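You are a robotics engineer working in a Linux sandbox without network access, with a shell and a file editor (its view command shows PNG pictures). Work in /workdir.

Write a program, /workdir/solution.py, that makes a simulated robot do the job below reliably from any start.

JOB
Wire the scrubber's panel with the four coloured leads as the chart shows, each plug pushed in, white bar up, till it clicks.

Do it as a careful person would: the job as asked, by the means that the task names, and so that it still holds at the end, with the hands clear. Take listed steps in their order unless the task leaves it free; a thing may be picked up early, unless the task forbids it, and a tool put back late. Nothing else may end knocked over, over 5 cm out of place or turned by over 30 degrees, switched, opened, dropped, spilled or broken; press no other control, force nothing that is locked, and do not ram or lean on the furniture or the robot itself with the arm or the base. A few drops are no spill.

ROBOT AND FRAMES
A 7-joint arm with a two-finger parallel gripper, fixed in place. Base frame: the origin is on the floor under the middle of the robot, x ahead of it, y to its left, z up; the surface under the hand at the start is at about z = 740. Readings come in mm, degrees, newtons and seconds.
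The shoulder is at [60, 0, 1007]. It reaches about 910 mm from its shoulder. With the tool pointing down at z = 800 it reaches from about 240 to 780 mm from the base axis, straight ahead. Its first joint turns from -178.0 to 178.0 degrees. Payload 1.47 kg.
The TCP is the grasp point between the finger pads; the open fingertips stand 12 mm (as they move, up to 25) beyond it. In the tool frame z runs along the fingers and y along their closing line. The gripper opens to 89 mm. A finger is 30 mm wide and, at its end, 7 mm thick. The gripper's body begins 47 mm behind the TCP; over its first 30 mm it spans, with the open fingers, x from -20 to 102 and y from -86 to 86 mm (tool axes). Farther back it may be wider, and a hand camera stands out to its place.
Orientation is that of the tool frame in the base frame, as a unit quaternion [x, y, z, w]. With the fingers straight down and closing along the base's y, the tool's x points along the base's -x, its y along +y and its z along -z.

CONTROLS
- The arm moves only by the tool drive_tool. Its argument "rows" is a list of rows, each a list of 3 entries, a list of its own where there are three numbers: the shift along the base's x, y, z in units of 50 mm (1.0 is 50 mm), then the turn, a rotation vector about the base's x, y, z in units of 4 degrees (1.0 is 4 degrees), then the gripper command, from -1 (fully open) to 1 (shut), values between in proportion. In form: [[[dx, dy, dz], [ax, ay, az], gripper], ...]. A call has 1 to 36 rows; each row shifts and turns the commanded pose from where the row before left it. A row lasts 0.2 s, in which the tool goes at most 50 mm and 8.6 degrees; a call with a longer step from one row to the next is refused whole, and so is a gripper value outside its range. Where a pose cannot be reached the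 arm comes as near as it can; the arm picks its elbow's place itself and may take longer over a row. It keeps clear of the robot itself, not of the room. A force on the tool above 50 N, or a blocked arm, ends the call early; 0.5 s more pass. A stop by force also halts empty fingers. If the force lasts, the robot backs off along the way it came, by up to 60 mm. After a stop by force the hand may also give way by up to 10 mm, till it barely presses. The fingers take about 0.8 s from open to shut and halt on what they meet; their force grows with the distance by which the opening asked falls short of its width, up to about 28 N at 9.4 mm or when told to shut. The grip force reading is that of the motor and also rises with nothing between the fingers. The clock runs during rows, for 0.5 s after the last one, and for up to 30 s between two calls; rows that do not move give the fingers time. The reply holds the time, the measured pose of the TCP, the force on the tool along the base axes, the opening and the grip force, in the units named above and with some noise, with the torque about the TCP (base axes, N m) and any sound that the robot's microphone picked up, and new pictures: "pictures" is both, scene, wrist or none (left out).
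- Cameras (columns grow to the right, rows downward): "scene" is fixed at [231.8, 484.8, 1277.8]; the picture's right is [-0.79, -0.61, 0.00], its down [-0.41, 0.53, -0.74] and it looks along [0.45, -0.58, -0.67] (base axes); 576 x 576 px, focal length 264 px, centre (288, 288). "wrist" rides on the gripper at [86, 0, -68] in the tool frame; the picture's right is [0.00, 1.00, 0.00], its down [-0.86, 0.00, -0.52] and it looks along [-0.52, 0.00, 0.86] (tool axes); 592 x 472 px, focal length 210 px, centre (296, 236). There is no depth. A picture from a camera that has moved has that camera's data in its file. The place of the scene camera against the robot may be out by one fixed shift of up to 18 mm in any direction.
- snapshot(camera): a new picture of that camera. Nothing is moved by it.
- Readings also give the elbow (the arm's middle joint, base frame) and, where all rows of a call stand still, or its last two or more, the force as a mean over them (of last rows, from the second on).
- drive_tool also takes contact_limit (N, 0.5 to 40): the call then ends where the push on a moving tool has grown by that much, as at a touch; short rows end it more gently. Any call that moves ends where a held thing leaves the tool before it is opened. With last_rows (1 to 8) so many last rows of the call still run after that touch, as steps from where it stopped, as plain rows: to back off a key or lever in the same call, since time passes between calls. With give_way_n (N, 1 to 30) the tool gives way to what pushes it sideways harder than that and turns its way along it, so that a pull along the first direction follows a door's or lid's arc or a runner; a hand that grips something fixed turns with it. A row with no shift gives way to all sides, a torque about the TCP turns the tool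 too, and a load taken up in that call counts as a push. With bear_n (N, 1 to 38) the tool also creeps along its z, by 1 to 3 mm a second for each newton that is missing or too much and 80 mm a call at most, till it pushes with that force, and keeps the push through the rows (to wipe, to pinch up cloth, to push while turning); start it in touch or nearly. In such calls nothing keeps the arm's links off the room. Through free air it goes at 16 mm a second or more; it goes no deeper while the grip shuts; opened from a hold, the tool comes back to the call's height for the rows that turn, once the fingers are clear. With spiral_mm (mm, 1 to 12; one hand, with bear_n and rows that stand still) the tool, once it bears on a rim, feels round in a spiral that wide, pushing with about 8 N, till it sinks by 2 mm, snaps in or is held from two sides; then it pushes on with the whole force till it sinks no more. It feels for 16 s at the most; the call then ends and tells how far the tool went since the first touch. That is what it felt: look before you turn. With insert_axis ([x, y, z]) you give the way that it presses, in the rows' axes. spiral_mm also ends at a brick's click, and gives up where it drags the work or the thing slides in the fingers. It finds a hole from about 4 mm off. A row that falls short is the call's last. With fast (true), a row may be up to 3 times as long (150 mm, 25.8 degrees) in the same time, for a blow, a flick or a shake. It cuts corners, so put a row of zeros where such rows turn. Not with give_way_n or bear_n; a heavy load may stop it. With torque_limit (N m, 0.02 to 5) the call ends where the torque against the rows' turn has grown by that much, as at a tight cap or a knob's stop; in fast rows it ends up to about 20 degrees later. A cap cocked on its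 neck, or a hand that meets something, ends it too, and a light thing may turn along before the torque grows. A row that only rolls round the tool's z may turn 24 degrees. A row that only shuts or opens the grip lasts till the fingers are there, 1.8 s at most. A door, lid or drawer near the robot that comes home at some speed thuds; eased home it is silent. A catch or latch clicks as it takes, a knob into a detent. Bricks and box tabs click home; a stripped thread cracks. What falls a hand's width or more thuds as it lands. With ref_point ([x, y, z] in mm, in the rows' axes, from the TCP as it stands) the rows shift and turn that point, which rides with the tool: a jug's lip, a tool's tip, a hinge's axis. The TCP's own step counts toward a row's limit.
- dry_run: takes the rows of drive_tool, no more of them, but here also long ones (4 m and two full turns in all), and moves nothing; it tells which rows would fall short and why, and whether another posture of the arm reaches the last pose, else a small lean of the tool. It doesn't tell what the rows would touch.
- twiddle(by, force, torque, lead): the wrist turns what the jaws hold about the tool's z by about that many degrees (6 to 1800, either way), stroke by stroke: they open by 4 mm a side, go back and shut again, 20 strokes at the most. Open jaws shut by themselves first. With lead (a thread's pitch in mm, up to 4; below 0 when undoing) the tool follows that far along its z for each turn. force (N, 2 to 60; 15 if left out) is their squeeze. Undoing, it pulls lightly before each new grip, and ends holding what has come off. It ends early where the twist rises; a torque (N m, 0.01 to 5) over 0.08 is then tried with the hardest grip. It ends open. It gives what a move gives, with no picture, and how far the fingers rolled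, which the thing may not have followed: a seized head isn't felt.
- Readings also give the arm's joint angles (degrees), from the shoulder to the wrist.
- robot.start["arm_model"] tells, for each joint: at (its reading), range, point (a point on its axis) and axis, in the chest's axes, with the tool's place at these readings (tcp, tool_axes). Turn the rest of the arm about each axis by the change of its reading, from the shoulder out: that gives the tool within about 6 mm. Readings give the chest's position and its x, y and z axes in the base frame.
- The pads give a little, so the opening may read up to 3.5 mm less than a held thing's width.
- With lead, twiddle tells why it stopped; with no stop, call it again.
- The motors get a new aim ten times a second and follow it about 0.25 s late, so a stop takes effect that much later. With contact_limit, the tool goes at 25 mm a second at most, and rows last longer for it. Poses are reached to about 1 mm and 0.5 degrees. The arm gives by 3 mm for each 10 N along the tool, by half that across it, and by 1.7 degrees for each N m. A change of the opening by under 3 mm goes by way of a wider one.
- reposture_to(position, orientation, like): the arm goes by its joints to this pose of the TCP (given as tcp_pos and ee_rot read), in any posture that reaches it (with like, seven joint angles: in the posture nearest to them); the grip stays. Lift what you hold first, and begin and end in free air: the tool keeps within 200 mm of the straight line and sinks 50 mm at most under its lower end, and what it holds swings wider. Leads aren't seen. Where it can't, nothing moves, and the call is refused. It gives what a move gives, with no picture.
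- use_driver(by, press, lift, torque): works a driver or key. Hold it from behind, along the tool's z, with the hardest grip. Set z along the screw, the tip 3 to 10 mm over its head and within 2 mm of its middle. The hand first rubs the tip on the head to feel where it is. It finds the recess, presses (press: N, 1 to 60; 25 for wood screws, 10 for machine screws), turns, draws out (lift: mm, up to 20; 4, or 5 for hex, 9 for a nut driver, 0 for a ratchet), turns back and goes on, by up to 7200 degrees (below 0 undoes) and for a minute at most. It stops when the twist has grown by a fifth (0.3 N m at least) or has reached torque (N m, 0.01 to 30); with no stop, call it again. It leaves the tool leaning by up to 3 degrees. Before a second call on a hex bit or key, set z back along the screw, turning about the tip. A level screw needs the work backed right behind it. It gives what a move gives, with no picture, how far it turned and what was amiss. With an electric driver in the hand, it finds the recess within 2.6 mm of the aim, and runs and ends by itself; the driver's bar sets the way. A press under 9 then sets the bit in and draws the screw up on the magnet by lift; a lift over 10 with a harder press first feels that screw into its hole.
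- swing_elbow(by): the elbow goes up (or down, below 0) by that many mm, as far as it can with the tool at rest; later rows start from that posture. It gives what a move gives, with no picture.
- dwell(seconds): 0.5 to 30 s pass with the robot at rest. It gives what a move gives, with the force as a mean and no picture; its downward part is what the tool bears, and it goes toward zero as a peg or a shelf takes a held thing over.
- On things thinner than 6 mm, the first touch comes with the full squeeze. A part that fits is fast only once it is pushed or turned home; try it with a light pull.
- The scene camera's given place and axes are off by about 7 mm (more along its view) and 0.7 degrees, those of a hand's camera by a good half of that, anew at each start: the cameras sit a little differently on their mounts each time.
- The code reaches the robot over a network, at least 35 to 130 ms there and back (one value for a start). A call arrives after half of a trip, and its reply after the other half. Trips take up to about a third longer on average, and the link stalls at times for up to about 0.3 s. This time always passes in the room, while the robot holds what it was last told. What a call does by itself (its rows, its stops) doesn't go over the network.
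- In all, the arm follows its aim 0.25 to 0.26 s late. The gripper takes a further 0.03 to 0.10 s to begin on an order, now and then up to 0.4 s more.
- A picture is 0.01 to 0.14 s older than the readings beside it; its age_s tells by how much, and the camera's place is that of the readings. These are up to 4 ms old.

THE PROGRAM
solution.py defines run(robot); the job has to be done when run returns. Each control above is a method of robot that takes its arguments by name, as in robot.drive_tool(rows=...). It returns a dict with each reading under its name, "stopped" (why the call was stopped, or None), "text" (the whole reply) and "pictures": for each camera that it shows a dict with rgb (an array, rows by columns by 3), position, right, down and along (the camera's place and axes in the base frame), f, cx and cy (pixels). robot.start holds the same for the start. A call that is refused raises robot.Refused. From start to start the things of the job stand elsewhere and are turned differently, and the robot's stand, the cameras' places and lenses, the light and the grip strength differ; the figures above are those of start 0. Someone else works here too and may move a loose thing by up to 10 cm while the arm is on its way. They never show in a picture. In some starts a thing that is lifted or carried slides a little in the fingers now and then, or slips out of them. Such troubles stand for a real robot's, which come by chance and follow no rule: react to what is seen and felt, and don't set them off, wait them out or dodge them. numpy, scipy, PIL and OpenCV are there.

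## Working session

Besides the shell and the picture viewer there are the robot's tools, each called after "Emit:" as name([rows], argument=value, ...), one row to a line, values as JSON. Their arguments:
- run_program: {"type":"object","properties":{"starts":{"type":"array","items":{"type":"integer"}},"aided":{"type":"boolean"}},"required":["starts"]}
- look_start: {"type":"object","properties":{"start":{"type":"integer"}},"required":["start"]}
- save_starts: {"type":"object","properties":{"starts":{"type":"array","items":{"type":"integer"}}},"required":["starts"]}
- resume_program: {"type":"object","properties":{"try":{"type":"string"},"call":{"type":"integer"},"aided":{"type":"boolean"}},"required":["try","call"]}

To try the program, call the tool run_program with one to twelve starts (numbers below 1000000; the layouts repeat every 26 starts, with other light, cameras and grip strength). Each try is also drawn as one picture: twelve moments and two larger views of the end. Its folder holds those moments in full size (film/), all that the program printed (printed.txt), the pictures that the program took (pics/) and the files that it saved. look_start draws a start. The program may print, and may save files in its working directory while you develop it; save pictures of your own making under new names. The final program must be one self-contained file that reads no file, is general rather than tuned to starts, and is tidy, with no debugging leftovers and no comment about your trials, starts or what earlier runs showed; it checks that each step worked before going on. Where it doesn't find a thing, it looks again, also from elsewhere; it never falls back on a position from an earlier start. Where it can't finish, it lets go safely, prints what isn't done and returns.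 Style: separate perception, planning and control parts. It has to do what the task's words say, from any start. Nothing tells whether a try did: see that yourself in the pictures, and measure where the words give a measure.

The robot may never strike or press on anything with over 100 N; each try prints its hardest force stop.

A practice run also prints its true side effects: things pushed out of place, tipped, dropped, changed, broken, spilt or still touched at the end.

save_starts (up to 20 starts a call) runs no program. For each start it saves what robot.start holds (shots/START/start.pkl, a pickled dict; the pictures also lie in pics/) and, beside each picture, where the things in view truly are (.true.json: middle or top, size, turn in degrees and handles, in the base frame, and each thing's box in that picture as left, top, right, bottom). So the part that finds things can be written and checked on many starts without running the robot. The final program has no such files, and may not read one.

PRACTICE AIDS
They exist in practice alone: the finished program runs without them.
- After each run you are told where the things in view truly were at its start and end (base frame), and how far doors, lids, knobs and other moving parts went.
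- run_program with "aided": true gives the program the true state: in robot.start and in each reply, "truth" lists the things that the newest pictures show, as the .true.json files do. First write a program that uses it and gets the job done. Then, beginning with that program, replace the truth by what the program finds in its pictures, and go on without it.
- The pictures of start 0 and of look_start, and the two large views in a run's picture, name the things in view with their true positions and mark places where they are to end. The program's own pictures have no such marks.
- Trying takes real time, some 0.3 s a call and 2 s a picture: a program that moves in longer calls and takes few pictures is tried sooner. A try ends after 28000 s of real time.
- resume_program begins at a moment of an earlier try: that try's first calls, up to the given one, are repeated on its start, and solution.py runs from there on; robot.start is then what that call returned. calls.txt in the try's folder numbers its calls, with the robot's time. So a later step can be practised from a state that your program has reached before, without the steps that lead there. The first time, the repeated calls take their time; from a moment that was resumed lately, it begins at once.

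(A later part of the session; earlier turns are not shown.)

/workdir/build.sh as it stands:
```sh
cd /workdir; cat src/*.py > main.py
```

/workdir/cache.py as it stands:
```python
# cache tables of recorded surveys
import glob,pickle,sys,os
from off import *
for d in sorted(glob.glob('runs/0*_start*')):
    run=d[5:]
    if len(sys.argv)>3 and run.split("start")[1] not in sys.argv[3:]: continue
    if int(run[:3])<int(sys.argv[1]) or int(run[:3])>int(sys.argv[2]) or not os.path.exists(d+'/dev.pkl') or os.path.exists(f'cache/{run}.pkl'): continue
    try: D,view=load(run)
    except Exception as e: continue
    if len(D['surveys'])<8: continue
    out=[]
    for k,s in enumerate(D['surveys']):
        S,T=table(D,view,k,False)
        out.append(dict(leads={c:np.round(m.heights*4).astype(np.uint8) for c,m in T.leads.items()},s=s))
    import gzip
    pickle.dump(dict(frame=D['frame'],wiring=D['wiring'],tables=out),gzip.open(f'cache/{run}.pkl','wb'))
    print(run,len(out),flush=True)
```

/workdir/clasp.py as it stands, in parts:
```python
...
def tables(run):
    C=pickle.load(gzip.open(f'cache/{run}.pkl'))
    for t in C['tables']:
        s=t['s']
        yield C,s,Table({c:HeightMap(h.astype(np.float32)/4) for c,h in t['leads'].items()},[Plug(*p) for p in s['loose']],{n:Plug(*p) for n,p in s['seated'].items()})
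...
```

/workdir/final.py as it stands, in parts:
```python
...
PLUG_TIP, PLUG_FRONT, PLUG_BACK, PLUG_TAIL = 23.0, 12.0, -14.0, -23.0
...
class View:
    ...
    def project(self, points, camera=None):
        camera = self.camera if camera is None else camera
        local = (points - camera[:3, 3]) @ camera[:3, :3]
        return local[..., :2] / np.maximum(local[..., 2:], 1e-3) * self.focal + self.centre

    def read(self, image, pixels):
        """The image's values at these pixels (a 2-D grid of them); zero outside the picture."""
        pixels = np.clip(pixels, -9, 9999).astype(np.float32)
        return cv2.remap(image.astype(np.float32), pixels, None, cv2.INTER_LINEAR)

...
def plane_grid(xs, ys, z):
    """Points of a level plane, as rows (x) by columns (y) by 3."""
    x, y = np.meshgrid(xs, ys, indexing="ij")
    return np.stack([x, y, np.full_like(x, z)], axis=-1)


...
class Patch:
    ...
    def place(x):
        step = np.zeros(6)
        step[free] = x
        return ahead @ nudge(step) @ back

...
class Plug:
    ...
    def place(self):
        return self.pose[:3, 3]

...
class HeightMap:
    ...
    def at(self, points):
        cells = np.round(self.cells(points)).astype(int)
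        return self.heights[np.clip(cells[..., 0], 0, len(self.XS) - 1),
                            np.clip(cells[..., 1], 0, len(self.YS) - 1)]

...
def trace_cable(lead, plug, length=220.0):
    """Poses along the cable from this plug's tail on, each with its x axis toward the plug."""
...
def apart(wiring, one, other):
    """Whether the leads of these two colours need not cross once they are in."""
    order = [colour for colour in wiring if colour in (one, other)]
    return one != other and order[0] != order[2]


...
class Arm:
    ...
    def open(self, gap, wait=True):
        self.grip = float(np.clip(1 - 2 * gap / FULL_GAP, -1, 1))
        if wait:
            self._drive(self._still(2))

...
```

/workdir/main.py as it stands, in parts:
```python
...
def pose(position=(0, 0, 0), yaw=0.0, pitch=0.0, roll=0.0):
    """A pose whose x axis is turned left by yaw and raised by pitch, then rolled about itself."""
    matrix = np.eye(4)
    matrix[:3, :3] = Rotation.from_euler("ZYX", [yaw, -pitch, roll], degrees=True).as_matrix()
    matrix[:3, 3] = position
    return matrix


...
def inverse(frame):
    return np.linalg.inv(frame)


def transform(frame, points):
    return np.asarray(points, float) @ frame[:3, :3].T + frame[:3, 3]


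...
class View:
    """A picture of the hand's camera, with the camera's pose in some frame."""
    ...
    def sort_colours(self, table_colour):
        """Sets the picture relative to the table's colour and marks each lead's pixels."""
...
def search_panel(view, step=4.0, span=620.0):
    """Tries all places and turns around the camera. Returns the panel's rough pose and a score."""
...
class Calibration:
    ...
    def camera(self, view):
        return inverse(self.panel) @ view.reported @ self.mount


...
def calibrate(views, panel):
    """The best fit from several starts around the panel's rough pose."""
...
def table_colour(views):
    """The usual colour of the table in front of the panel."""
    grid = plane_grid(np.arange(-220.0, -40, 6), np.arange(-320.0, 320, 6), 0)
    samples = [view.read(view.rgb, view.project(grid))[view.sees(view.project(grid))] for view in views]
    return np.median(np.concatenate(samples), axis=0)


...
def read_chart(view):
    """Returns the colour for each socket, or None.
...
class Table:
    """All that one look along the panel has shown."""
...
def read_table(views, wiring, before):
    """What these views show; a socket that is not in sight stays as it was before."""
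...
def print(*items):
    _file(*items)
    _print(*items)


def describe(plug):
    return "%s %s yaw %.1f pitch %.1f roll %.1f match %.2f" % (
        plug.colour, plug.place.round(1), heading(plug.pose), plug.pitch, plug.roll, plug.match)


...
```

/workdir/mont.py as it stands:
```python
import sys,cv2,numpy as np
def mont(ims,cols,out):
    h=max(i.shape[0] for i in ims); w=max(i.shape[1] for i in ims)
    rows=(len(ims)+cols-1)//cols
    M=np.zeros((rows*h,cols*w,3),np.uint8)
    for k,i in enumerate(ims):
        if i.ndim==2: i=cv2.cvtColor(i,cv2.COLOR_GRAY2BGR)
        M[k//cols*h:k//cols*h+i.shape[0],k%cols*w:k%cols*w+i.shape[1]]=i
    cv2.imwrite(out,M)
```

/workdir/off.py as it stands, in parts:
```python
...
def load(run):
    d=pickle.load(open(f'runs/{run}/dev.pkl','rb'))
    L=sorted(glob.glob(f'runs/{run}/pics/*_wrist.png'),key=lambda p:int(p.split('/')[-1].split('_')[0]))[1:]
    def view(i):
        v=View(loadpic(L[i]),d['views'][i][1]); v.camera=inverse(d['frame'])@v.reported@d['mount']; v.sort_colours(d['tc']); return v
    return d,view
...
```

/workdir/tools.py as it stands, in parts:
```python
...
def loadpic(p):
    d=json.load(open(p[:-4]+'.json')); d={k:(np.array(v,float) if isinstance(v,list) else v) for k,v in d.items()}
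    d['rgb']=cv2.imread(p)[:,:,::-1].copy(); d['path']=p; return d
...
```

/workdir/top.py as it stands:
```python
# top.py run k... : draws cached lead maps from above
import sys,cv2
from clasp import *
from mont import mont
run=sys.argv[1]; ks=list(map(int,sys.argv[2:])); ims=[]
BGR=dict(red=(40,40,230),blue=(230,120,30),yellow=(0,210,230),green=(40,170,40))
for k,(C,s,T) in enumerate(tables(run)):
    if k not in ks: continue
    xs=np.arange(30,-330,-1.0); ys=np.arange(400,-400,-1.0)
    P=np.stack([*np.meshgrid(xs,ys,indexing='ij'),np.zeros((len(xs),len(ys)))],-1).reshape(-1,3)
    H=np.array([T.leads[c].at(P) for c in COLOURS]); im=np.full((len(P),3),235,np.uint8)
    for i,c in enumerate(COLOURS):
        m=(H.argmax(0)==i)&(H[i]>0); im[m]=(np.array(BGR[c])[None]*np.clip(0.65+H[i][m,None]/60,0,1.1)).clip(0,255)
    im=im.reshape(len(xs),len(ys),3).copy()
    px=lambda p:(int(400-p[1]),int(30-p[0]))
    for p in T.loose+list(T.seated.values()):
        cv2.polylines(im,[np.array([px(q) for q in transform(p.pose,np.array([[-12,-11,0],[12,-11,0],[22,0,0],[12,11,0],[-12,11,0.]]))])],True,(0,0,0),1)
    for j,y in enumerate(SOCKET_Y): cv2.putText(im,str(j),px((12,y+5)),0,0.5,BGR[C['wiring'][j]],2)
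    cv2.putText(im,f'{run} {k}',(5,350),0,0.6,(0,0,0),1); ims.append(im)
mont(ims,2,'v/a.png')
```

```bash
cd /workdir && cat tools.py | head -20; head -60 runs/038_start210/calls.txt | tr '\n' ';'; echo; python3 - <<'EOF'
import glob,json,numpy as np
fs=sorted(glob.glob('runs/038_start210/pics/*_wrist.json'),key=lambda f:int(f.split('/')[-1].split('_')[0]))
c=np.cos(np.pi/4); R=np.array([[c,-c,0],[c,c,0],[0,0,1]])
o=np.array([299,637,740.])-R@[-12,290,0]
print(o)
for i,f in enumerate(fs[:110]):
    d=json.load(open(f)); print(i-1,f.split('/')[-1][:4],(R.T@(d['position']-o)).round().astype(int).tolist(),end=' | ')
EOF
```

```text
import json,cv2,glob,numpy as np
from scipy.spatial.transform import Rotation as Rot
def loadpic(p):
    d=json.load(open(p[:-4]+'.json')); d={k:(np.array(v,float) if isinstance(v,list) else v) for k,v in d.items()}
    d['rgb']=cv2.imread(p)[:,:,::-1].copy(); d['path']=p; return d
def camR(d):
    R=np.stack([d['right'],d['down'],d['along']],1); u,_,vt=np.linalg.svd(R); return u@vt
class Cam:
    def __init__(s,d,x=np.zeros(8)):
        R=camR(d); s.R=R@Rot.from_rotvec(x[:3],degrees=True).as_matrix(); s.T=d['position']+R@x[3:6]; s.f=d['f']+x[6]; s.c=np.array([d['cx'],d['cy']])-0.5; s.rgb=d['rgb']
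    def proj(s,P):
        q=(np.asarray(P,float)-s.T)@s.R; return q[...,:2]/q[...,2:]*s.f+s.c
    def ray(s,uv):
        n=(np.asarray(uv,float)-s.c)/s.f; return np.concatenate([n,np.ones(n.shape[:-1]+(1,))],-1)@s.R.T
    def rect(s,o,u,v,w,h,sc):
        a,b=np.meshgrid(np.arange(int(w*sc))/sc,np.arange(int(h*sc))/sc)
        p=s.proj(np.array(o)+a[...,None]*np.array(u)+b[...,None]*np.array(v)).astype(np.float32)
        return cv2.remap(s.rgb,p[...,0],p[...,1],cv2.INTER_CUBIC)
1 0.8 s drive_tool;2 2.5 s drive_tool;3 4.9 s reposture_to;4 7.0 s dry_run;5 10.3 s drive_tool;6 11.1 s drive_tool;7 13.4 s dry_run;8 15.4 s drive_tool;9 16.2 s drive_tool;10 16.3 s dry_run;11 19.1 s drive_tool;12 19.9 s drive_tool;13 19.9 s dry_run;14 22.1 s drive_tool;15 22.9 s drive_tool;16 23.3 s dry_run;17 25.3 s drive_tool;18 26.1 s drive_tool;19 28.8 s dry_run;20 32.1 s drive_tool;21 32.9 s drive_tool;22 33.1 s dry_run;23 35.0 s drive_tool;24 35.8 s drive_tool;25 36.0 s dry_run;26 37.9 s drive_tool;27 38.7 s drive_tool;28 38.9 s dry_run;29 40.8 s drive_tool;30 41.6 s drive_tool;31 41.7 s dry_run;32 43.7 s drive_tool;33 44.5 s drive_tool;34 44.6 s dry_run;35 46.8 s drive_tool;36 47.5 s drive_tool;37 67.5 s drive_tool;38 70.3 s drive_tool;39 76.9 s reposture_to;40 76.9 s dry_run;41 80.1 s drive_tool;42 80.9 s drive_tool;43 82.3 s drive_tool;44 85.9 s drive_tool;45 87.0 s drive_tool;46 87.0 s dry_run;47 88.4 s drive_tool;48 102.3 s drive_tool;49 103.1 s drive_tool;50 104.5 s drive_tool;51 106.9 s drive_tool;52 110.4 s drive_tool;53 111.6 s drive_tool;54 113.2 s drive_tool;55 113.2 s dry_run;56 115.4 s drive_tool;57 116.2 s drive_tool;58 116.3 s dry_run;59 118.4 s drive_tool;60 119.2 s drive_tool;
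[512.54624792 440.42431483 740.        ]
-1 000_ [-364, -134, 436] | 0 001_ [-364, -134, 436] | 1 007_ [-196, 3, 250] | 2 011_ [-134, -152, 214] | 3 015_ [-173, 167, 209] | 4 018_ [-204, -3, 171] | 5 022_ [-68, 1, 317] | 6 026_ [-120, 377, 239] | 7 029_ [-219, 226, 241] | 8 033_ [-118, 73, 240] | 9 036_ [-218, -75, 235] | 10 040_ [-118, -228, 242] | 11 043_ [-220, -381, 239] | 12 051_ [-160, -43, 159] | 13 061_ [-128, -292, 120] | 14 070_ [-220, -379, 241] | 15 074_ [-118, -221, 239] | 16 077_ [-217, -68, 237] | 17 081_ [-118, 93, 241] | 18 084_ [-220, 250, 239] | 19 091_ [-119, 406, 238] | 20 096_ [-146, -199, 147] | 21 104_ [-139, 74, 109] | 22 113_ [-119, 405, 239] | 23 116_ [-216, 249, 241] | 24 120_ [-124, 93, 239] | 25 123_ [-220, -64, 237] | 26 126_ [-119, -223, 239] | 27 129_ [-219, -380, 241] | 28 136_ [-129, -115, 149] | 29 145_ [-139, -191, 108] | 30 154_ [-218, -117, 239] | 31 158_ [-122, 17, 241] | 32 161_ [-220, 145, 238] | 33 164_ [-123, 275, 240] | 34 167_ [-219, 405, 241] | 35 174_ [-135, -112, 164] | 36 182_ [-126, 23, 124] | 37 191_ [-218, -117, 239] | 38 194_ [-121, 18, 240] | 39 197_ [-219, 143, 237] | 40 200_ [-122, 275, 241] | 41 203_ [-218, 406, 239] | 42 207_ [-117, -61, 163] | 43 215_ [-127, -77, 124] | 44 224_ [-220, -66, 239] | 45 227_ [-130, 91, 237] | 46 230_ [-217, 249, 240] | 47 234_ [-120, 404, 240] | 48 237_ [-158, 244, 158] | 49 244_ [-127, -27, 121] | 50 252_ [-219, 44, 238] | 51 255_ [-129, 164, 240] | 52 259_ [-220, 288, 238] | 53 262_ [-117, 405, 240] | 54 265_ [-167, 138, 148] | 55 272_ [-139, 189, 110] | 56 280_ [-220, 331, 239] | 57 283_ [-129, 185, 239] | 58 286_ [-218, 44, 239] | 59 293_ [-111, 172, 159] | 60 305_ [-219, 149, 238] | 61 308_ [-118, 259, 240] | 62 311_ [-220, 371, 238] | 63 315_ [-32, 299, 147] | 64 326_ [-219, 148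, 240] | 65 329_ [-119, 261, 238] | 66 332_ [-219, 369, 241] | 67 336_ [-23, 298, 146] | 68 347_ [-220, 150, 238] | 69 350_ [-120, 260, 240] | 70 354_ [-218, 369, 240] | 71 360_ [-133, 146, 178] | 72 373_ [-217, 181, 239] | 73 376_ [-119, 288, 239] | 74 379_ [-220, 397, 239] | 75 382_ [-87, 195, 161] | 76 394_ [-217, 178, 240] | 77 397_ [-118, 288, 239] | 78 400_ [-220, 400, 241] | 79 406_ [-122, 250, 179] | 80 412_ [-136, 289, 109] | 81 419_ [-220, 402, 238] | 82 422_ [-117, 287, 239] | 83 425_ [-219, 180, 240] | 84 432_ [-118, 203, 159] | 85 445_ [-218, 178, 238] | 86 448_ [-120, 292, 240] | 87 451_ [-218, 396, 239] | 88 455_ [-123, 203, 160] | 89 468_ [-219, 179, 239] | 90 471_ [-119, 291, 240] | 91 474_ [-221, 396, 238] | 92 477_ [-134, 211, 159] | 93 491_ [-219, 194, 240] | 94 497_ [-120, 304, 239] | 95 500_ [-218, 414, 240] | 96 503_ [-159, 207, 156] | 97 517_ [-217, 187, 239] | 98 520_ [-119, 296, 240] | 99 523_ [-220, 403, 239] | 100 526_ [-161, 214, 158] | 101 538_ [-219, 195, 239] | 102 544_ [-118, 304, 240] | 103 547_ [-219, 414, 238] | 104 553_ [-201, 242, 164] | 105 566_ [-219, 384, 240] | 106 569_ [-119, 277, 241] | 107 572_ [-216, 160, 238] | 108 575_ [-159, 223, 157] | 
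```

```bash
cd /workdir && cat > recon.py <<'EOF'
# recon.py RUN : rebuilds dev.pkl and the cache of a try of the final build from its pictures
import sys,glob,pickle,gzip,numpy as np
from main import *
import main; main._file=lambda *a:None
import builtins; print=builtins.print
from tools import loadpic
run=sys.argv[1]; most=int(sys.argv[2]) if sys.argv[2:] else 99
L=sorted(glob.glob(f'runs/{run}/pics/*_wrist.png'),key=lambda p:int(p.split('/')[-1].split('_')[0]))[1:]
V=[View(loadpic(p),88.7) for p in L[1:5]]
fit=calibrate(V,search_panel(V[0])[0])
for v in V: v.camera=fit.camera(v)
tc=table_colour(V)
def view(i):
    v=View(loadpic(L[i]),88.7); v.camera=fit.camera(v); v.sort_colours(tc); return v
W=read_chart(view(5)); print(fit.agreement,W)
import json
pos=[transform(inverse(fit.panel),json.load(open(p[:-4]+'.json'))['position']) for p in L]
groups=[]; 
for i in range(6,len(L)):
    if pos[i][2]>195:
        if groups and groups[-1][-1]==i-1 and not (len(groups[-1])>=2 and (pos[i][1]-pos[i-1][1])*(pos[i-1][1]-pos[i-2][1])<=0 or abs(pos[i][1]-pos[i-1][1])<20): groups[-1].append(i)
        else: groups.append([i])
T=Table({},[],{}); S=[]; C=[]
for k,g in enumerate(groups[:most]):
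    if len(g)<2: continue
    T=read_table([view(i) for i in g],W,T)
    s=dict(first=g[0],last=g[-1],side=1,failures=[],loose=[(p.colour,p.pose.copy(),p.match) for p in T.loose],seated={n:(p.colour,p.pose.copy(),p.match) for n,p in T.seated.items()})
    print('SURVEY',len(S),g[0],g[-1],sorted(T.seated),'|',' | '.join(describe(p) for p in T.loose if p.colour=='red' or len(S)==0),'-> next',[pos[i].round().astype(int).tolist() for i in range(g[-1]+1,min(len(L),groups[k+1][0] if k+1<len(groups) else len(L)))],flush=True)
    S.append(s); C.append(dict(leads={c:np.round(m.heights*4).astype(np.uint8) for c,m in T.leads.items()},s=s))
pickle.dump(dict(views=[(p,88.7,0) for p in pos],surveys=S,frame=fit.panel,mount=fit.mount,tc=tc,wiring=W),open(f'runs/{run}/dev.pkl','wb'))
pickle.dump(dict(frame=fit.panel,wiring=W,tables=C),gzip.open(f'cache/{run}.pkl','wb'))
EOF
sh build.sh; OMP_NUM_THREADS=1 timeout 560 python3 recon.py 038_start210 | cut -c1-260
```

```text
0.9855282199710564 ('red', 'blue', 'yellow', 'red', 'blue', 'green', 'yellow', 'green')
SURVEY 0 6 11 [] | red [-75.1  71.3   8.3] yaw 21.3 pitch 0.0 roll 0.0 match 0.88 | red [-112.3  168.6    8.3] yaw 21.1 pitch 0.0 roll 0.0 match 0.87 | yellow [ -58.4 -248.9    8.1] yaw -29.7 pitch 0.0 roll 0.0 match 0.87 | yellow [-110.4 -338.9    8.5] yaw -2
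SURVEY 1 14 19 [7] | red [-133.2  110.9    8.2] yaw 51.9 pitch 0.0 roll 0.0 match 0.85 | red [-82.9 -39.5   8.9] yaw 52.8 pitch 0.0 roll 0.0 match 0.84 -> next [[-147, -199, 147], [-140, 74, 109]]
SURVEY 2 22 27 [2, 7] | red [-134.   108.4    8.3] yaw 49.9 pitch 0.0 roll 0.0 match 0.86 | red [-85.3 -36.8   8.6] yaw 54.6 pitch 0.0 roll 0.0 match 0.84 -> next [[-131, -115, 150], [-141, -191, 108]]
SURVEY 3 30 34 [2, 6, 7] | red [-133.9  108.2    8.3] yaw 49.9 pitch 0.0 roll 0.0 match 0.87 | red [-85.  -37.6   8.8] yaw 54.9 pitch 0.0 roll 0.0 match 0.86 -> next [[-137, -112, 165], [-128, 23, 125]]
SURVEY 4 37 41 [2, 3, 6, 7] | red [-140.9   83.8    8.5] yaw 58.0 pitch 0.0 roll 0.0 match 0.86 -> next [[-118, -61, 164], [-128, -77, 125]]
SURVEY 5 44 47 [2, 3, 5, 6, 7] | red [-141.2   85.2    8.3] yaw 71.0 pitch 0.0 roll 0.0 match 0.85 -> next [[-159, 244, 159], [-129, -27, 121]]
SURVEY 6 50 53 [2, 3, 4, 5, 6, 7] | red [-141.2   85.1    8.6] yaw 71.2 pitch 0.0 roll 0.0 match 0.84 -> next [[-168, 138, 148], [-141, 190, 110]]
SURVEY 7 56 58 [1, 2, 3, 4, 5, 6, 7] | red [-141.5   85.1    8.4] yaw 71.3 pitch 0.0 roll 0.0 match 0.88 -> next [[-113, 172, 159]]
SURVEY 8 60 62 [1, 2, 3, 4, 5, 6, 7] | red [-89.6 202.3  11.6] yaw 60.9 pitch -12.1 roll 0.2 match 0.88 -> next [[-34, 299, 148]]
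SURVEY 9 64 66 [1, 2, 3, 4, 5, 6, 7] | red [-89.3 199.   11.9] yaw 57.7 pitch -12.1 roll 0.2 match 0.89 -> next [[-25, 298, 146]]
SURVEY 10 68 70 [1, 2, 3, 4, 5, 6, 7] | red [-103.2  215.7   11. ] yaw 65.4 pitch -9.9 roll 0.3 match 0.88 -> next [[-135, 146, 179]]
SURVEY 11 72 74 [1, 2, 3, 4, 5, 6, 7] | red [-103.8  289.2   13.1] yaw 81.3 pitch -3.5 roll -75.2 match 0.91 -> next [[-88, 195, 161]]
SURVEY 12 76 78 [1, 2, 3, 4, 5, 6, 7] | red [-48.8 267.   15.2] yaw 31.2 pitch -18.5 roll -11.8 match 0.86 -> next [[-124, 250, 180], [-138, 289, 109]]
SURVEY 13 81 83 [1, 2, 3, 4, 5, 6, 7] | red [-68.6 287.6  13.4] yaw 37.6 pitch -1.9 roll -57.0 match 0.90 -> next [[-119, 203, 159]]
SURVEY 14 85 87 [1, 2, 3, 4, 5, 6, 7] | red [-80.1 289.7  13.5] yaw 40.7 pitch -2.4 roll -55.5 match 0.90 -> next [[-125, 203, 160]]
SURVEY 15 89 91 [1, 2, 3, 4, 5, 6, 7] | red [-78.8 291.1  13.6] yaw 31.0 pitch -1.4 roll -51.2 match 0.89 -> next [[-136, 211, 160]]
SURVEY 16 93 95 [1, 2, 3, 4, 5, 6, 7] | red [-119.4  303.2   14.1] yaw 39.7 pitch -1.7 roll -56.0 match 0.86 -> next [[-161, 207, 156]]
SURVEY 17 97 99 [1, 2, 3, 4, 5, 6, 7] | red [-120.6  304.4   13.4] yaw 39.5 pitch -3.8 roll -60.5 match 0.85 -> next [[-163, 214, 159]]
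SURVEY 18 101 103 [1, 2, 3, 4, 5, 6, 7] | red [-132.7  304.8   12.3] yaw 42.7 pitch -1.2 roll 176.9 match 0.77 -> next [[-202, 242, 164]]
SURVEY 19 105 107 [1, 2, 3, 4, 5, 6, 7] | red [-65.6 263.   13.3] yaw -5.1 pitch -1.7 roll -64.6 match 0.85 -> next [[-161, 223, 158]]
SURVEY 20 109 111 [1, 2, 3, 4, 5, 6, 7] | red [-66.6 271.8  13.3] yaw 0.2 pitch 1.0 roll 113.8 match 0.83 -> next [[-156, 225, 159]]
SURVEY 21 113 115 [1, 2, 3, 4, 5, 6, 7] | red [-66.  269.4  12.9] yaw -2.1 pitch -1.8 roll -72.9 match 0.85 -> next [[-158, 239, 164]]
SURVEY 22 117 119 [1, 2, 3, 4, 5, 6, 7] | red [-249.8  205.2   14.9] yaw -171.2 pitch 24.8 roll -178.3 match 0.88 -> next []
SURVEY 23 120 121 [1, 2, 3, 4, 5, 6, 7] |  -> next []
SURVEY 24 122 123 [1, 2, 3, 4, 5, 6, 7] | red [-264.8  184.8   16. ] yaw -163.2 pitch 26.9 roll 168.1 match 0.87 -> next []
SURVEY 25 124 125 [1, 2, 3, 4, 5, 6, 7] | red [-260.5  186.1    6.6] yaw 12.1 pitch -13.5 roll 173.8 match 0.72 -> next []
SURVEY 26 126 127 [1, 2, 3, 4, 5, 6, 7] | red [-70.  256.9   8.6] yaw -54.8 pitch 0.0 roll 0.0 match 0.65 -> next []
SURVEY 27 128 130 [1, 2, 3, 4, 5, 6, 7] | red [-161.9  219.7   11.6] yaw -59.6 pitch -16.2 roll 3.0 match 0.59 -> next []
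SURVEY 28 131 133 [1, 2, 3, 4, 5, 6, 7] | red [-135.4  163.2   11.2] yaw -158.6 pitch -5.8 roll -89.6 match 0.65 -> next []
SURVEY 29 134 136 [1, 2, 3, 4, 5, 6, 7] | red [-140.3  162.2   13. ] yaw -152.8 pitch -5.5 roll -4.4 match 0.82 -> next [[-227, 118, 168]]
SURVEY 30 138 140 [1, 2, 3, 4, 5, 6, 7] | red [-39.7 160.5  26. ] yaw 57.1 pitch 10.6 roll 104.6 match 0.61 -> next []
SURVEY 31 141 143 [1, 2, 3, 4, 5, 6, 7] | red [-57.2 168.3  11.3] yaw 39.2 pitch 4.5 roll 89.7 match 0.59 -> next []
SURVEY 32 144 146 [1, 2, 3, 4, 5, 6, 7] | red [-129.5  130.8   15.7] yaw -99.8 pitch 23.3 roll -168.2 match 0.70 -> next []
SURVEY 33 147 149 [1, 2, 3, 4, 5, 6, 7] | red [-14.3 139.3  13.2] yaw 11.0 pitch 6.5 roll 114.8 match 0.64 -> next []
SURVEY 34 150 152 [1, 2, 3, 4, 5, 6, 7] | red [-38.  138.   10.4] yaw 21.1 pitch -4.7 roll 176.6 match 0.62 -> next []
SURVEY 35 153 155 [1, 2, 3, 4, 5, 6, 7] | red [-37.9 138.2   9.8] yaw 22.9 pitch -5.0 roll 179.9 match 0.63 -> next []
SURVEY 36 156 158 [1, 2, 3, 4, 5, 6, 7] | red [-53.7 106.5   8.2] yaw -0.7 pitch 4.9 roll 179.1 match 0.72 -> next []
SURVEY 37 159 161 [1, 2, 3, 4, 5, 6, 7] | red [-53.2 106.1   7.7] yaw -0.2 pitch 4.2 roll 177.0 match 0.64 -> next []
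SURVEY 38 162 164 [1, 2, 3, 4, 5, 6, 7] | red [-56.7  85.8   8.2] yaw 175.0 pitch -2.6 roll -177.1 match 0.75 -> next []
SURVEY 39 165 167 [1, 2, 3, 4, 5, 6, 7] | red [-50.8  85.3   8.4] yaw -3.4 pitch 3.5 roll 178.0 match 0.69 -> next []
SURVEY 40 168 171 [1, 2, 3, 4, 5, 6, 7] | red [-49.1  68.3   7.9] yaw 162.6 pitch -3.0 roll -177.4 match 0.66 -> next []
SURVEY 41 172 177 [1, 2, 3, 4, 5, 6, 7] | red [-48.1  67.7   8.1] yaw -15.7 pitch 1.5 roll -176.7 match 0.66 -> next []
SURVEY 42 178 180 [1, 2, 3, 4, 5, 6, 7] | red [-45.6  68.1   8.4] yaw -10.7 pitch 5.1 roll 176.2 match 0.63 -> next []
SURVEY 43 181 185 [1, 2, 4, 5, 6, 7] | red [-37.1   8.3  14.8] yaw 7.0 pitch -16.6 roll -14.3 match 0.71 | red [-33.7  66.7   8.1] yaw -26.6 pitch 4.4 roll -169.7 match 0.60 -> next []
SURVEY 44 186 189 [1, 2, 4, 5, 6, 7] | red [-37.2   6.3  14.2] yaw 9.3 pitch -17.5 roll -11.2 match 0.74 | red [-32.3  67.    6.8] yaw -23.9 pitch 6.3 roll -170.1 match 0.55 -> next []
SURVEY 45 190 193 [1, 2, 4, 5, 6, 7] | red [-37.6   6.3  14.5] yaw 9.5 pitch -17.3 roll -11.0 match 0.80 | red [-32.8  66.8   7.7] yaw -23.6 pitch 8.0 roll -169.5 match 0.55 -> next []
SURVEY 46 194 197 [1, 2, 4, 5, 6, 7] | red [-37.2   6.1  14.2] yaw 9.4 pitch -17.6 roll -10.8 match 0.78 | red [-32.8  66.6   7.8] yaw -23.7 pitch 9.2 roll -169.8 match 0.55 -> next []
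SURVEY 47 198 201 [1, 2, 4, 5, 6, 7] | red [-37.3   6.2  14.3] yaw 9.5 pitch -17.8 roll -10.7 match 0.79 | red [-32.9  66.8   7.7] yaw -24.4 pitch 8.1 roll -169.0 match 0.55 -> next []
SURVEY 48 202 205 [1, 2, 4, 5, 6, 7] | red [-37.5   6.2  14.4] yaw 9.6 pitch -17.5 roll -10.4 match 0.78 | red [-33.2  66.8   7.9] yaw -23.3 pitch 8.6 roll -170.3 match 0.57 -> next []
SURVEY 49 206 209 [1, 2, 4, 5, 6, 7] | red [-37.2   6.1  14.1] yaw 9.4 pitch -17.6 roll -10.8 match 0.70 | red [-26.8  57.6  13.5] yaw 169.5 pitch 17.8 roll 98.3 match 0.47 -> next []
SURVEY 50 210 213 [1, 2, 4, 5, 6, 7] | red [-37.4   5.9  14.4] yaw 9.4 pitch -16.8 roll -10.8 match 0.75 | red [-32.7  66.7   7. ] yaw -23.6 pitch 7.8 roll -169.4 match 0.55 -> next []
SURVEY 51 214 217 [1, 2, 4, 5, 6, 7] | red [-37.3   6.   14.1] yaw 9.7 pitch -16.8 roll -11.3 match 0.79 | red [-33.   66.7   7.7] yaw -24.0 pitch 8.2 roll -169.1 match 0.57 -> next []
SURVEY 52 218 221 [1, 2, 4, 5, 6, 7] | red [-37.1   5.9  13.9] yaw 9.1 pitch -17.5 roll -11.6 match 0.80 | red [-32.3  66.4   6.3] yaw -23.5 pitch 7.7 roll -168.7 match 0.55 -> next []
SURVEY 53 222 225 [1, 2, 4, 5, 6, 7] | red [-37.6   6.2  14.6] yaw 10.1 pitch -16.5 roll -9.3 match 0.76 | red [-32.7  66.9   7.3] yaw -23.7 pitch 7.6 roll -169.2 match 0.54 -> next [[-121, 13, 193]]
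SURVEY 54 227 230 [1, 2, 4, 5, 6, 7] | red [-27.   17.   17.2] yaw 18.3 pitch -15.7 roll -23.1 match 0.61 | red [-24.   55.8  11.4] yaw -24.9 pitch -26.6 roll 8.2 match 0.48 -> next []
SURVEY 55 231 234 [1, 2, 4, 5, 6, 7] | red [-38.4 -17.3  18.7] yaw 5.4 pitch -29.8 roll 40.3 match 0.71 | red [-71.9  55.1   9.1] yaw 148.8 pitch 0.0 roll 0.0 match 0.58 -> next []
```

```bash
cd /workdir && OMP_NUM_THREADS=1 python3 top.py 038_start210 0 1 4 7 8 9 12 13
```

```text
Traceback (most recent call last):
  File "/workdir/top.py", line 7, in <module>
    for k,(C,s,T) in enumerate(tables(run)):
                     ~~~~~~~~~^^^^^^^^^^^^^
  File "/workdir/clasp.py", line 6, in tables
    C=pickle.load(gzip.open(f'cache/{run}.pkl'))
                  ~~~~~~~~~^^^^^^^^^^^^^^^^^^^^
FileNotFoundError: [Errno 2] No such file or directory: 'cache/038_start210.pkl'
```

View /workdir/v/a.png

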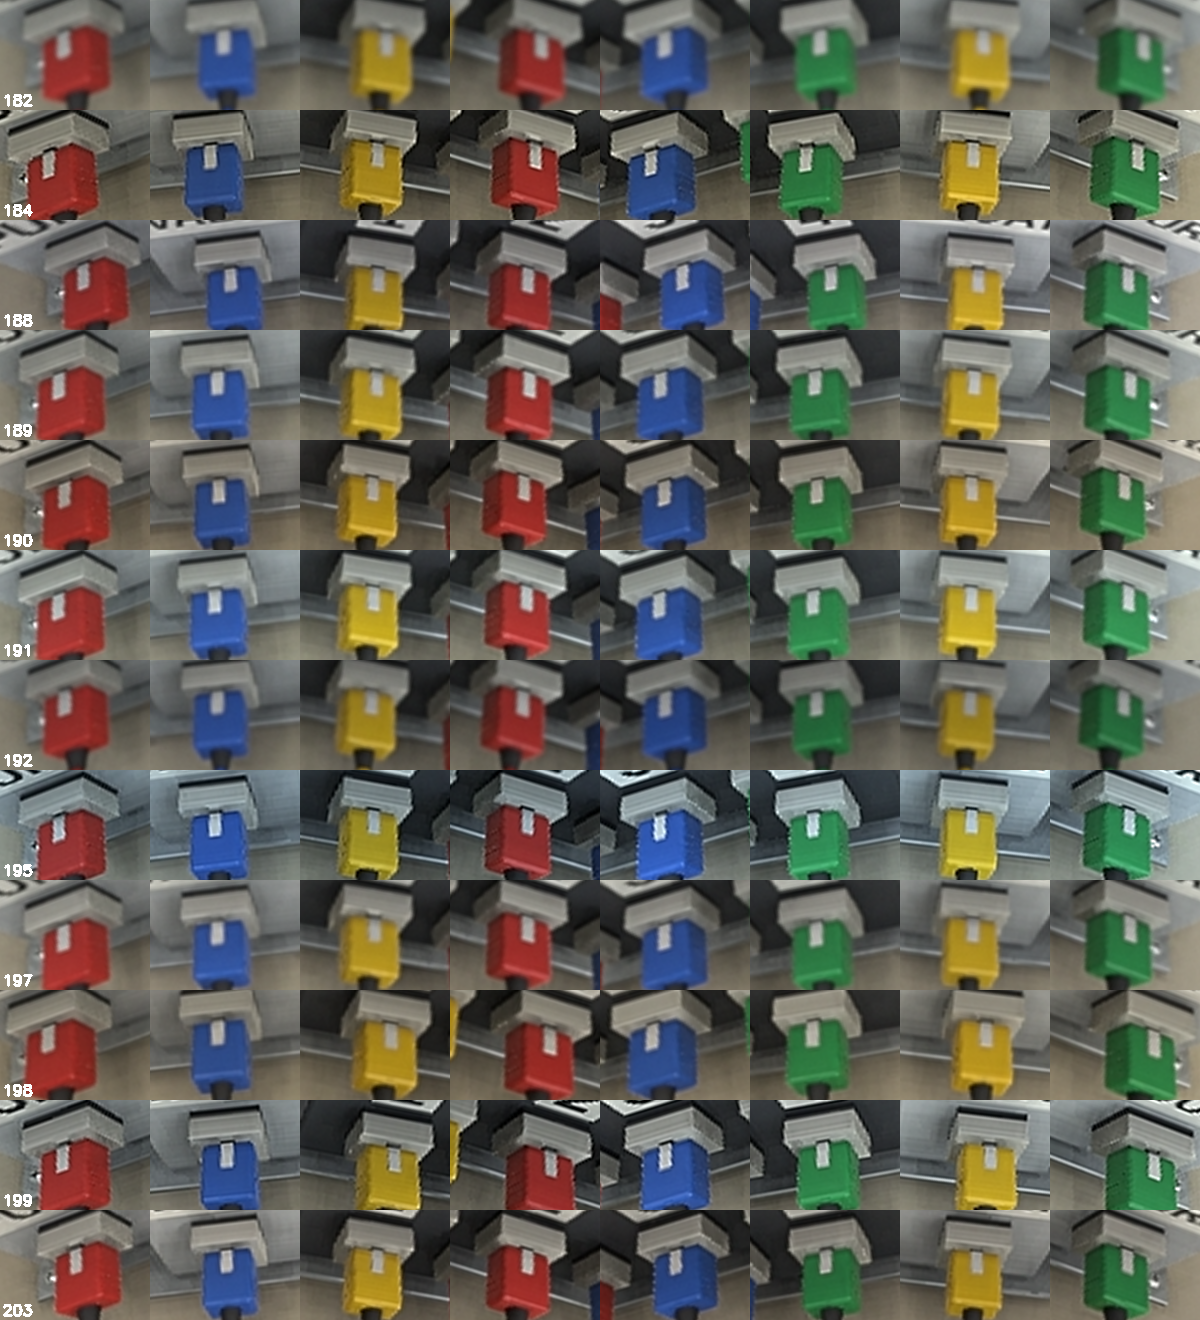

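```bash
cd /workdir && OMP_NUM_THREADS=1 timeout 560 python3 recon.py 038_start210 23 >/dev/null; OMP_NUM_THREADS=1 python3 top.py 038_start210 0 1 4 7 8 9 12 13
```

```text
(no output)
```

View /workdir/v/a.png

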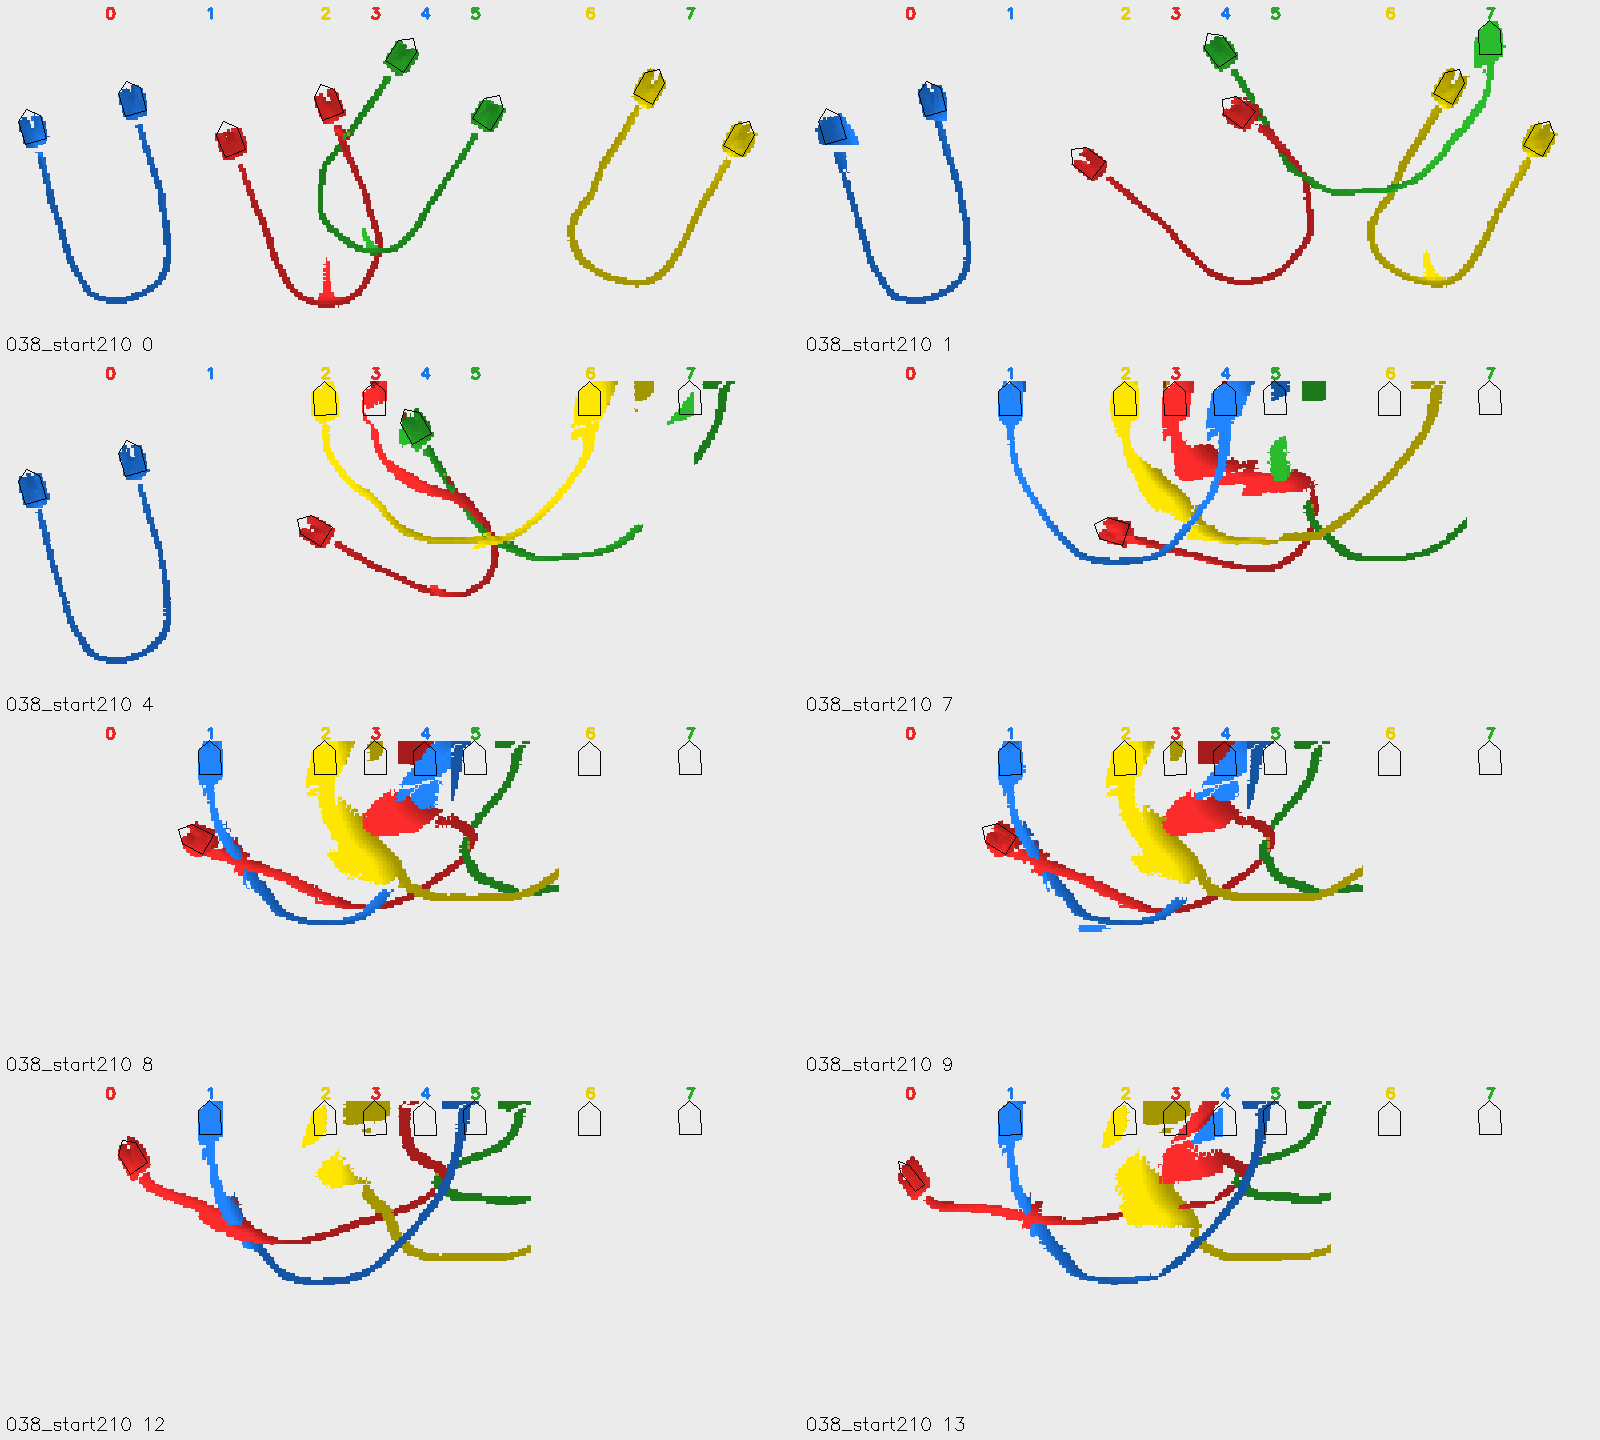

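```bash
cd /workdir && ls cache | tr '\n' ' '; (OMP_NUM_THREADS=1 timeout 560 python3 cache.py 36 36 158 160 169 161 170 178 > /dev/null &  OMP_NUM_THREADS=1 timeout 560 python3 cache.py 36 36 181 180 159 168 167 157 > /dev/null; wait); ls cache | wc -l; cat cmp.py
```

```text
020_start27.pkl 020_start28.pkl 020_start30.pkl 020_start37.pkl 020_start38.pkl 020_start39.pkl 020_start47.pkl 020_start48.pkl 020_start50.pkl 020_start51.pkl 020_start55.pkl 020_start66.pkl 025_start53.pkl 025_start54.pkl 025_start56.pkl 025_start63.pkl 025_start64.pkl 025_start65.pkl 025_start73.pkl 025_start74.pkl 025_start76.pkl 025_start77.pkl 025_start81.pkl 025_start92.pkl 026_start26.pkl 026_start31.pkl 026_start32.pkl 026_start34.pkl 026_start35.pkl 026_start36.pkl 026_start41.pkl 026_start42.pkl 026_start43.pkl 026_start44.pkl 026_start45.pkl 026_start59.pkl 029_start100.pkl 029_start102.pkl 029_start103.pkl 029_start107.pkl 029_start118.pkl 029_start46.pkl 029_start49.pkl 029_start57.pkl 029_start68.pkl 029_start80.pkl 029_start89.pkl 029_start91.pkl 031_start106.pkl 031_start132.pkl 031_start143.pkl 031_start83.pkl 038_start210.pkl 65
import pickle,sys
def L(n): return {**pickle.load(open(f'{n}a.pkl','rb')),**pickle.load(open(f'{n}b.pkl','rb'))}
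a,b=L(sys.argv[1]),L(sys.argv[2]); print(len(a))
for k in sorted(a):
    if (a[k] and a[k][:7])!=(b[k] and b[k][:7]): print(k,'\n   ',a[k],'\n   ',b[k])
```

```bash
cd /workdir && cat > xing.py <<'EOF'
from clasp import *
def crossings(T,plug,length=300):
    own=T.leads[plug.colour]
    course=trace_cable(own,plug,length)
    if not course: return {}
    pts=np.array([transform(plug.pose,[PLUG_TAIL,0,0])]+[p[:3,3] for p in course])
    around=plane_grid(np.arange(-4.0,5,2),np.arange(-4.0,5,2),0).reshape(-1,3)
    out={}
    fine=np.concatenate([np.linspace(a,b,3,endpoint=False) for a,b in zip(pts,pts[1:])])
    for c,lead in T.leads.items():
        if c==plug.colour: continue
        near=fine[:,None]+around
        a,b=lead.at(near),own.at(near)
        lab,n=ndimage.label(ndimage.binary_closing(np.r_[[0]*4,a.max(1)>0,[0]*4],iterations=3)[4:-4])
        for k in range(1,n+1):
            m=lab==k
            out.setdefault(c,[]).append((int(np.flatnonzero(m).mean()*2),int(m.sum()*2),'dh %.1f'%(a[m].max()-b[m].max()),'line %d/%d'%((lead.at(fine[m])>0).sum(),(own.at(fine[m])==0).sum())))
    return out
if __name__=='__main__':
  for f in sorted(glob.glob('cache/*.pkl'),key=lambda f:int(f.split('start')[1][:-4])%26):
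    run=f[6:-4]
    C,s,T=next(tables(run))
    for p in T.loose:
        for c,x in crossings(T,p).items():
            if len(x)>1 and apart(C['wiring'],c,p.colour): print(int(run.split('start')[1])%26,run,p.colour,p.place[:2].round(),c,x)
EOF
OMP_NUM_THREADS=1 python3 xing.py | cut -c1-230
```

```text
2 036_start158 red [-75.  71.] green [(15, 24, 'dh -8.8', 'line 1/0'), (132, 18, 'dh 28.5', 'line 4/3')]
2 036_start158 green [-84. -88.] red [(157, 20, 'dh -31.5', 'line 0/0'), (297, 4, 'dh 7.5', 'line 0/0')]
2 036_start158 green [-27.  -1.] red [(77, 32, 'dh -8.2', 'line 7/1'), (230, 14, 'dh -31.5', 'line 0/0')]
2 038_start210 red [-75.  71.] green [(16, 22, 'dh -4.8', 'line 1/0'), (132, 18, 'dh 28.5', 'line 4/3')]
2 038_start210 green [-84. -88.] red [(157, 16, 'dh -33.0', 'line 0/0'), (298, 2, 'dh 4.5', 'line 0/0')]
2 038_start210 green [-27.  -1.] red [(77, 24, 'dh 1.2', 'line 6/2'), (231, 16, 'dh -33.0', 'line 0/0')]
2 029_start80 red [-75.  71.] green [(13, 28, 'dh -20.0', 'line 3/0'), (133, 16, 'dh 31.5', 'line 3/2')]
2 029_start80 green [-84. -88.] red [(157, 16, 'dh -34.5', 'line 0/0'), (296, 6, 'dh 0.0', 'line 0/0')]
2 029_start80 green [-27.  -1.] red [(80, 30, 'dh 13.5', 'line 8/0'), (231, 16, 'dh -34.5', 'line 0/0')]
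2 020_start28 red [-75.  71.] green [(18, 30, 'dh 0.0', 'line 6/0'), (133, 16, 'dh 1.5', 'line 4/3')]
2 020_start28 green [-84. -88.] red [(157, 16, 'dh -6.0', 'line 0/0'), (295, 8, 'dh 0.0', 'line 1/0')]
2 020_start28 green [-26.  -1.] red [(81, 32, 'dh 0.0', 'line 10/0'), (233, 16, 'dh -6.0', 'line 0/0')]
2 031_start132 red [-75.  71.] green [(16, 22, 'dh -7.5', 'line 1/0'), (133, 16, 'dh 6.2', 'line 3/2')]
2 031_start132 green [-84. -88.] red [(157, 16, 'dh -31.5', 'line 0/0'), (298, 2, 'dh 1.5', 'line 0/0')]
2 031_start132 green [-27.  -1.] red [(76, 26, 'dh 4.2', 'line 7/1'), (231, 16, 'dh -31.5', 'line 0/0')]
2 025_start54 red [-75.  71.] green [(19, 28, 'dh 0.0', 'line 5/0'), (133, 16, 'dh 1.5', 'line 3/2')]
2 025_start54 green [-84. -88.] red [(157, 16, 'dh -4.5', 'line 0/0'), (295, 8, 'dh -2.5', 'line 0/0')]
2 025_start54 green [-27.  -1.] red [(80, 34, 'dh 1.5', 'line 8/0'), (230, 18, 'dh -4.5', 'line 0/0')]
2 031_start106 red [-75.  71.] green [(15, 28, 'dh -16.2', 'line 4/0'), (132, 18, 'dh 25.5', 'line 4/3')]
2 031_start106 green [-84. -88.] red [(157, 16, 'dh -31.5', 'line 0/0'), (296, 6, 'dh -4.0', 'line 0/0')]
2 031_start106 green [-26.  -1.] red [(78, 34, 'dh -0.5', 'line 9/0'), (231, 16, 'dh -31.5', 'line 0/0')]
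4 036_start160 red [-62.  68.] green [(84, 34, 'dh 5.8', 'line 10/0'), (192, 14, 'dh -3.0', 'line 0/0')]
4 036_start160 red [-119.  155.] green [(195, 16, 'dh -3.0', 'line 2/0'), (293, 12, 'dh -1.5', 'line 3/0')]
4 036_start160 green [-74.  -9.] red [(56, 30, 'dh -7.5', 'line 4/0'), (163, 20, 'dh 3.0', 'line 5/1')]
4 025_start56 red [-62.  68.] green [(82, 38, 'dh 6.5', 'line 12/0'), (192, 14, 'dh -4.5', 'line 0/0')]
4 025_start56 red [-119.  155.] green [(194, 14, 'dh -4.5', 'line 0/0'), (293, 12, 'dh 1.5', 'line 3/0')]
4 025_start56 green [-73.  -9.] red [(57, 32, 'dh -10.5', 'line 6/0'), (163, 24, 'dh 4.5', 'line 5/1')]
4 020_start30 red [-119.  155.] green [(195, 8, 'dh -3.0', 'line 0/0'), (293, 12, 'dh -1.5', 'line 3/0')]
4 020_start30 red [-62.  68.] green [(82, 38, 'dh 8.5', 'line 11/3'), (191, 8, 'dh -3.0', 'line 0/0')]
4 020_start30 green [-73.  -8.] red [(56, 26, 'dh -9.0', 'line 1/0'), (161, 20, 'dh 3.0', 'line 5/4')]
11 036_start167 red [-71. 119.] green [(63, 20, 'dh -19.0', 'line 0/0'), (112, 46, 'dh -4.5', 'line 13/0')]
11 029_start89 red [-70. 119.] green [(64, 14, 'dh -17.5', 'line 0/0'), (111, 44, 'dh 1.5', 'line 13/1'), (280, 14, 'dh -16.0', 'line 0/0')]
11 029_start89 red [-22.  27.] green [(108, 10, 'dh -16.0', 'line 0/0'), (275, 44, 'dh 1.5', 'line 13/1')]
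11 025_start63 red [-71. 119.] green [(94, 74, 'dh 10.5', 'line 16/3'), (277, 16, 'dh -1.0', 'line 0/0')]
11 025_start63 red [-22.  27.] green [(109, 16, 'dh -1.0', 'line 0/0'), (278, 42, 'dh 6.0', 'line 12/3')]
11 020_start37 red [-71. 119.] green [(85, 92, 'dh -3.0', 'line 32/0'), (278, 22, 'dh 15.0', 'line 0/0')]
11 020_start37 red [-22.  28.] green [(109, 20, 'dh 15.0', 'line 0/0'), (277, 44, 'dh -3.0', 'line 18/0')]
13 020_start39 green [-122. -168.] red [(147, 68, 'dh 0.0', 'line 6/6'), (237, 8, 'dh -4.0', 'line 0/0')]
13 020_start39 green [-65. -38.] red [(152, 10, 'dh -4.0', 'line 0/0'), (229, 44, 'dh 0.0', 'line 6/6')]
```

```bash
cd /workdir && cat > xv.py <<'EOF'
from off import *
from mont import mont
ims=[]
for run,y in (('038_start210',30),('020_start28',30),('036_start160',30),('025_start56',30),('036_start167',60),('020_start39',-90)):
    d,view=load(run); s=d['surveys'][0]
    v=min((view(i) for i in range(s['first'],s['last']+1)),key=lambda v:abs(v.camera[1,3]-y))
    g=plane_grid(np.arange(0,-290,-0.6),y+np.arange(150,-150,-0.6),4)
    im=v.read(v.rgb,v.project(g)).astype(np.uint8)[:,:,::-1].copy(); cv2.putText(im,run,(5,20),0,0.6,(255,255,255),2); ims.append(im)
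mont(ims,3,'v/a.png')
EOF
OMP_NUM_THREADS=1 python3 xv.py
```

```text
(no output)
```

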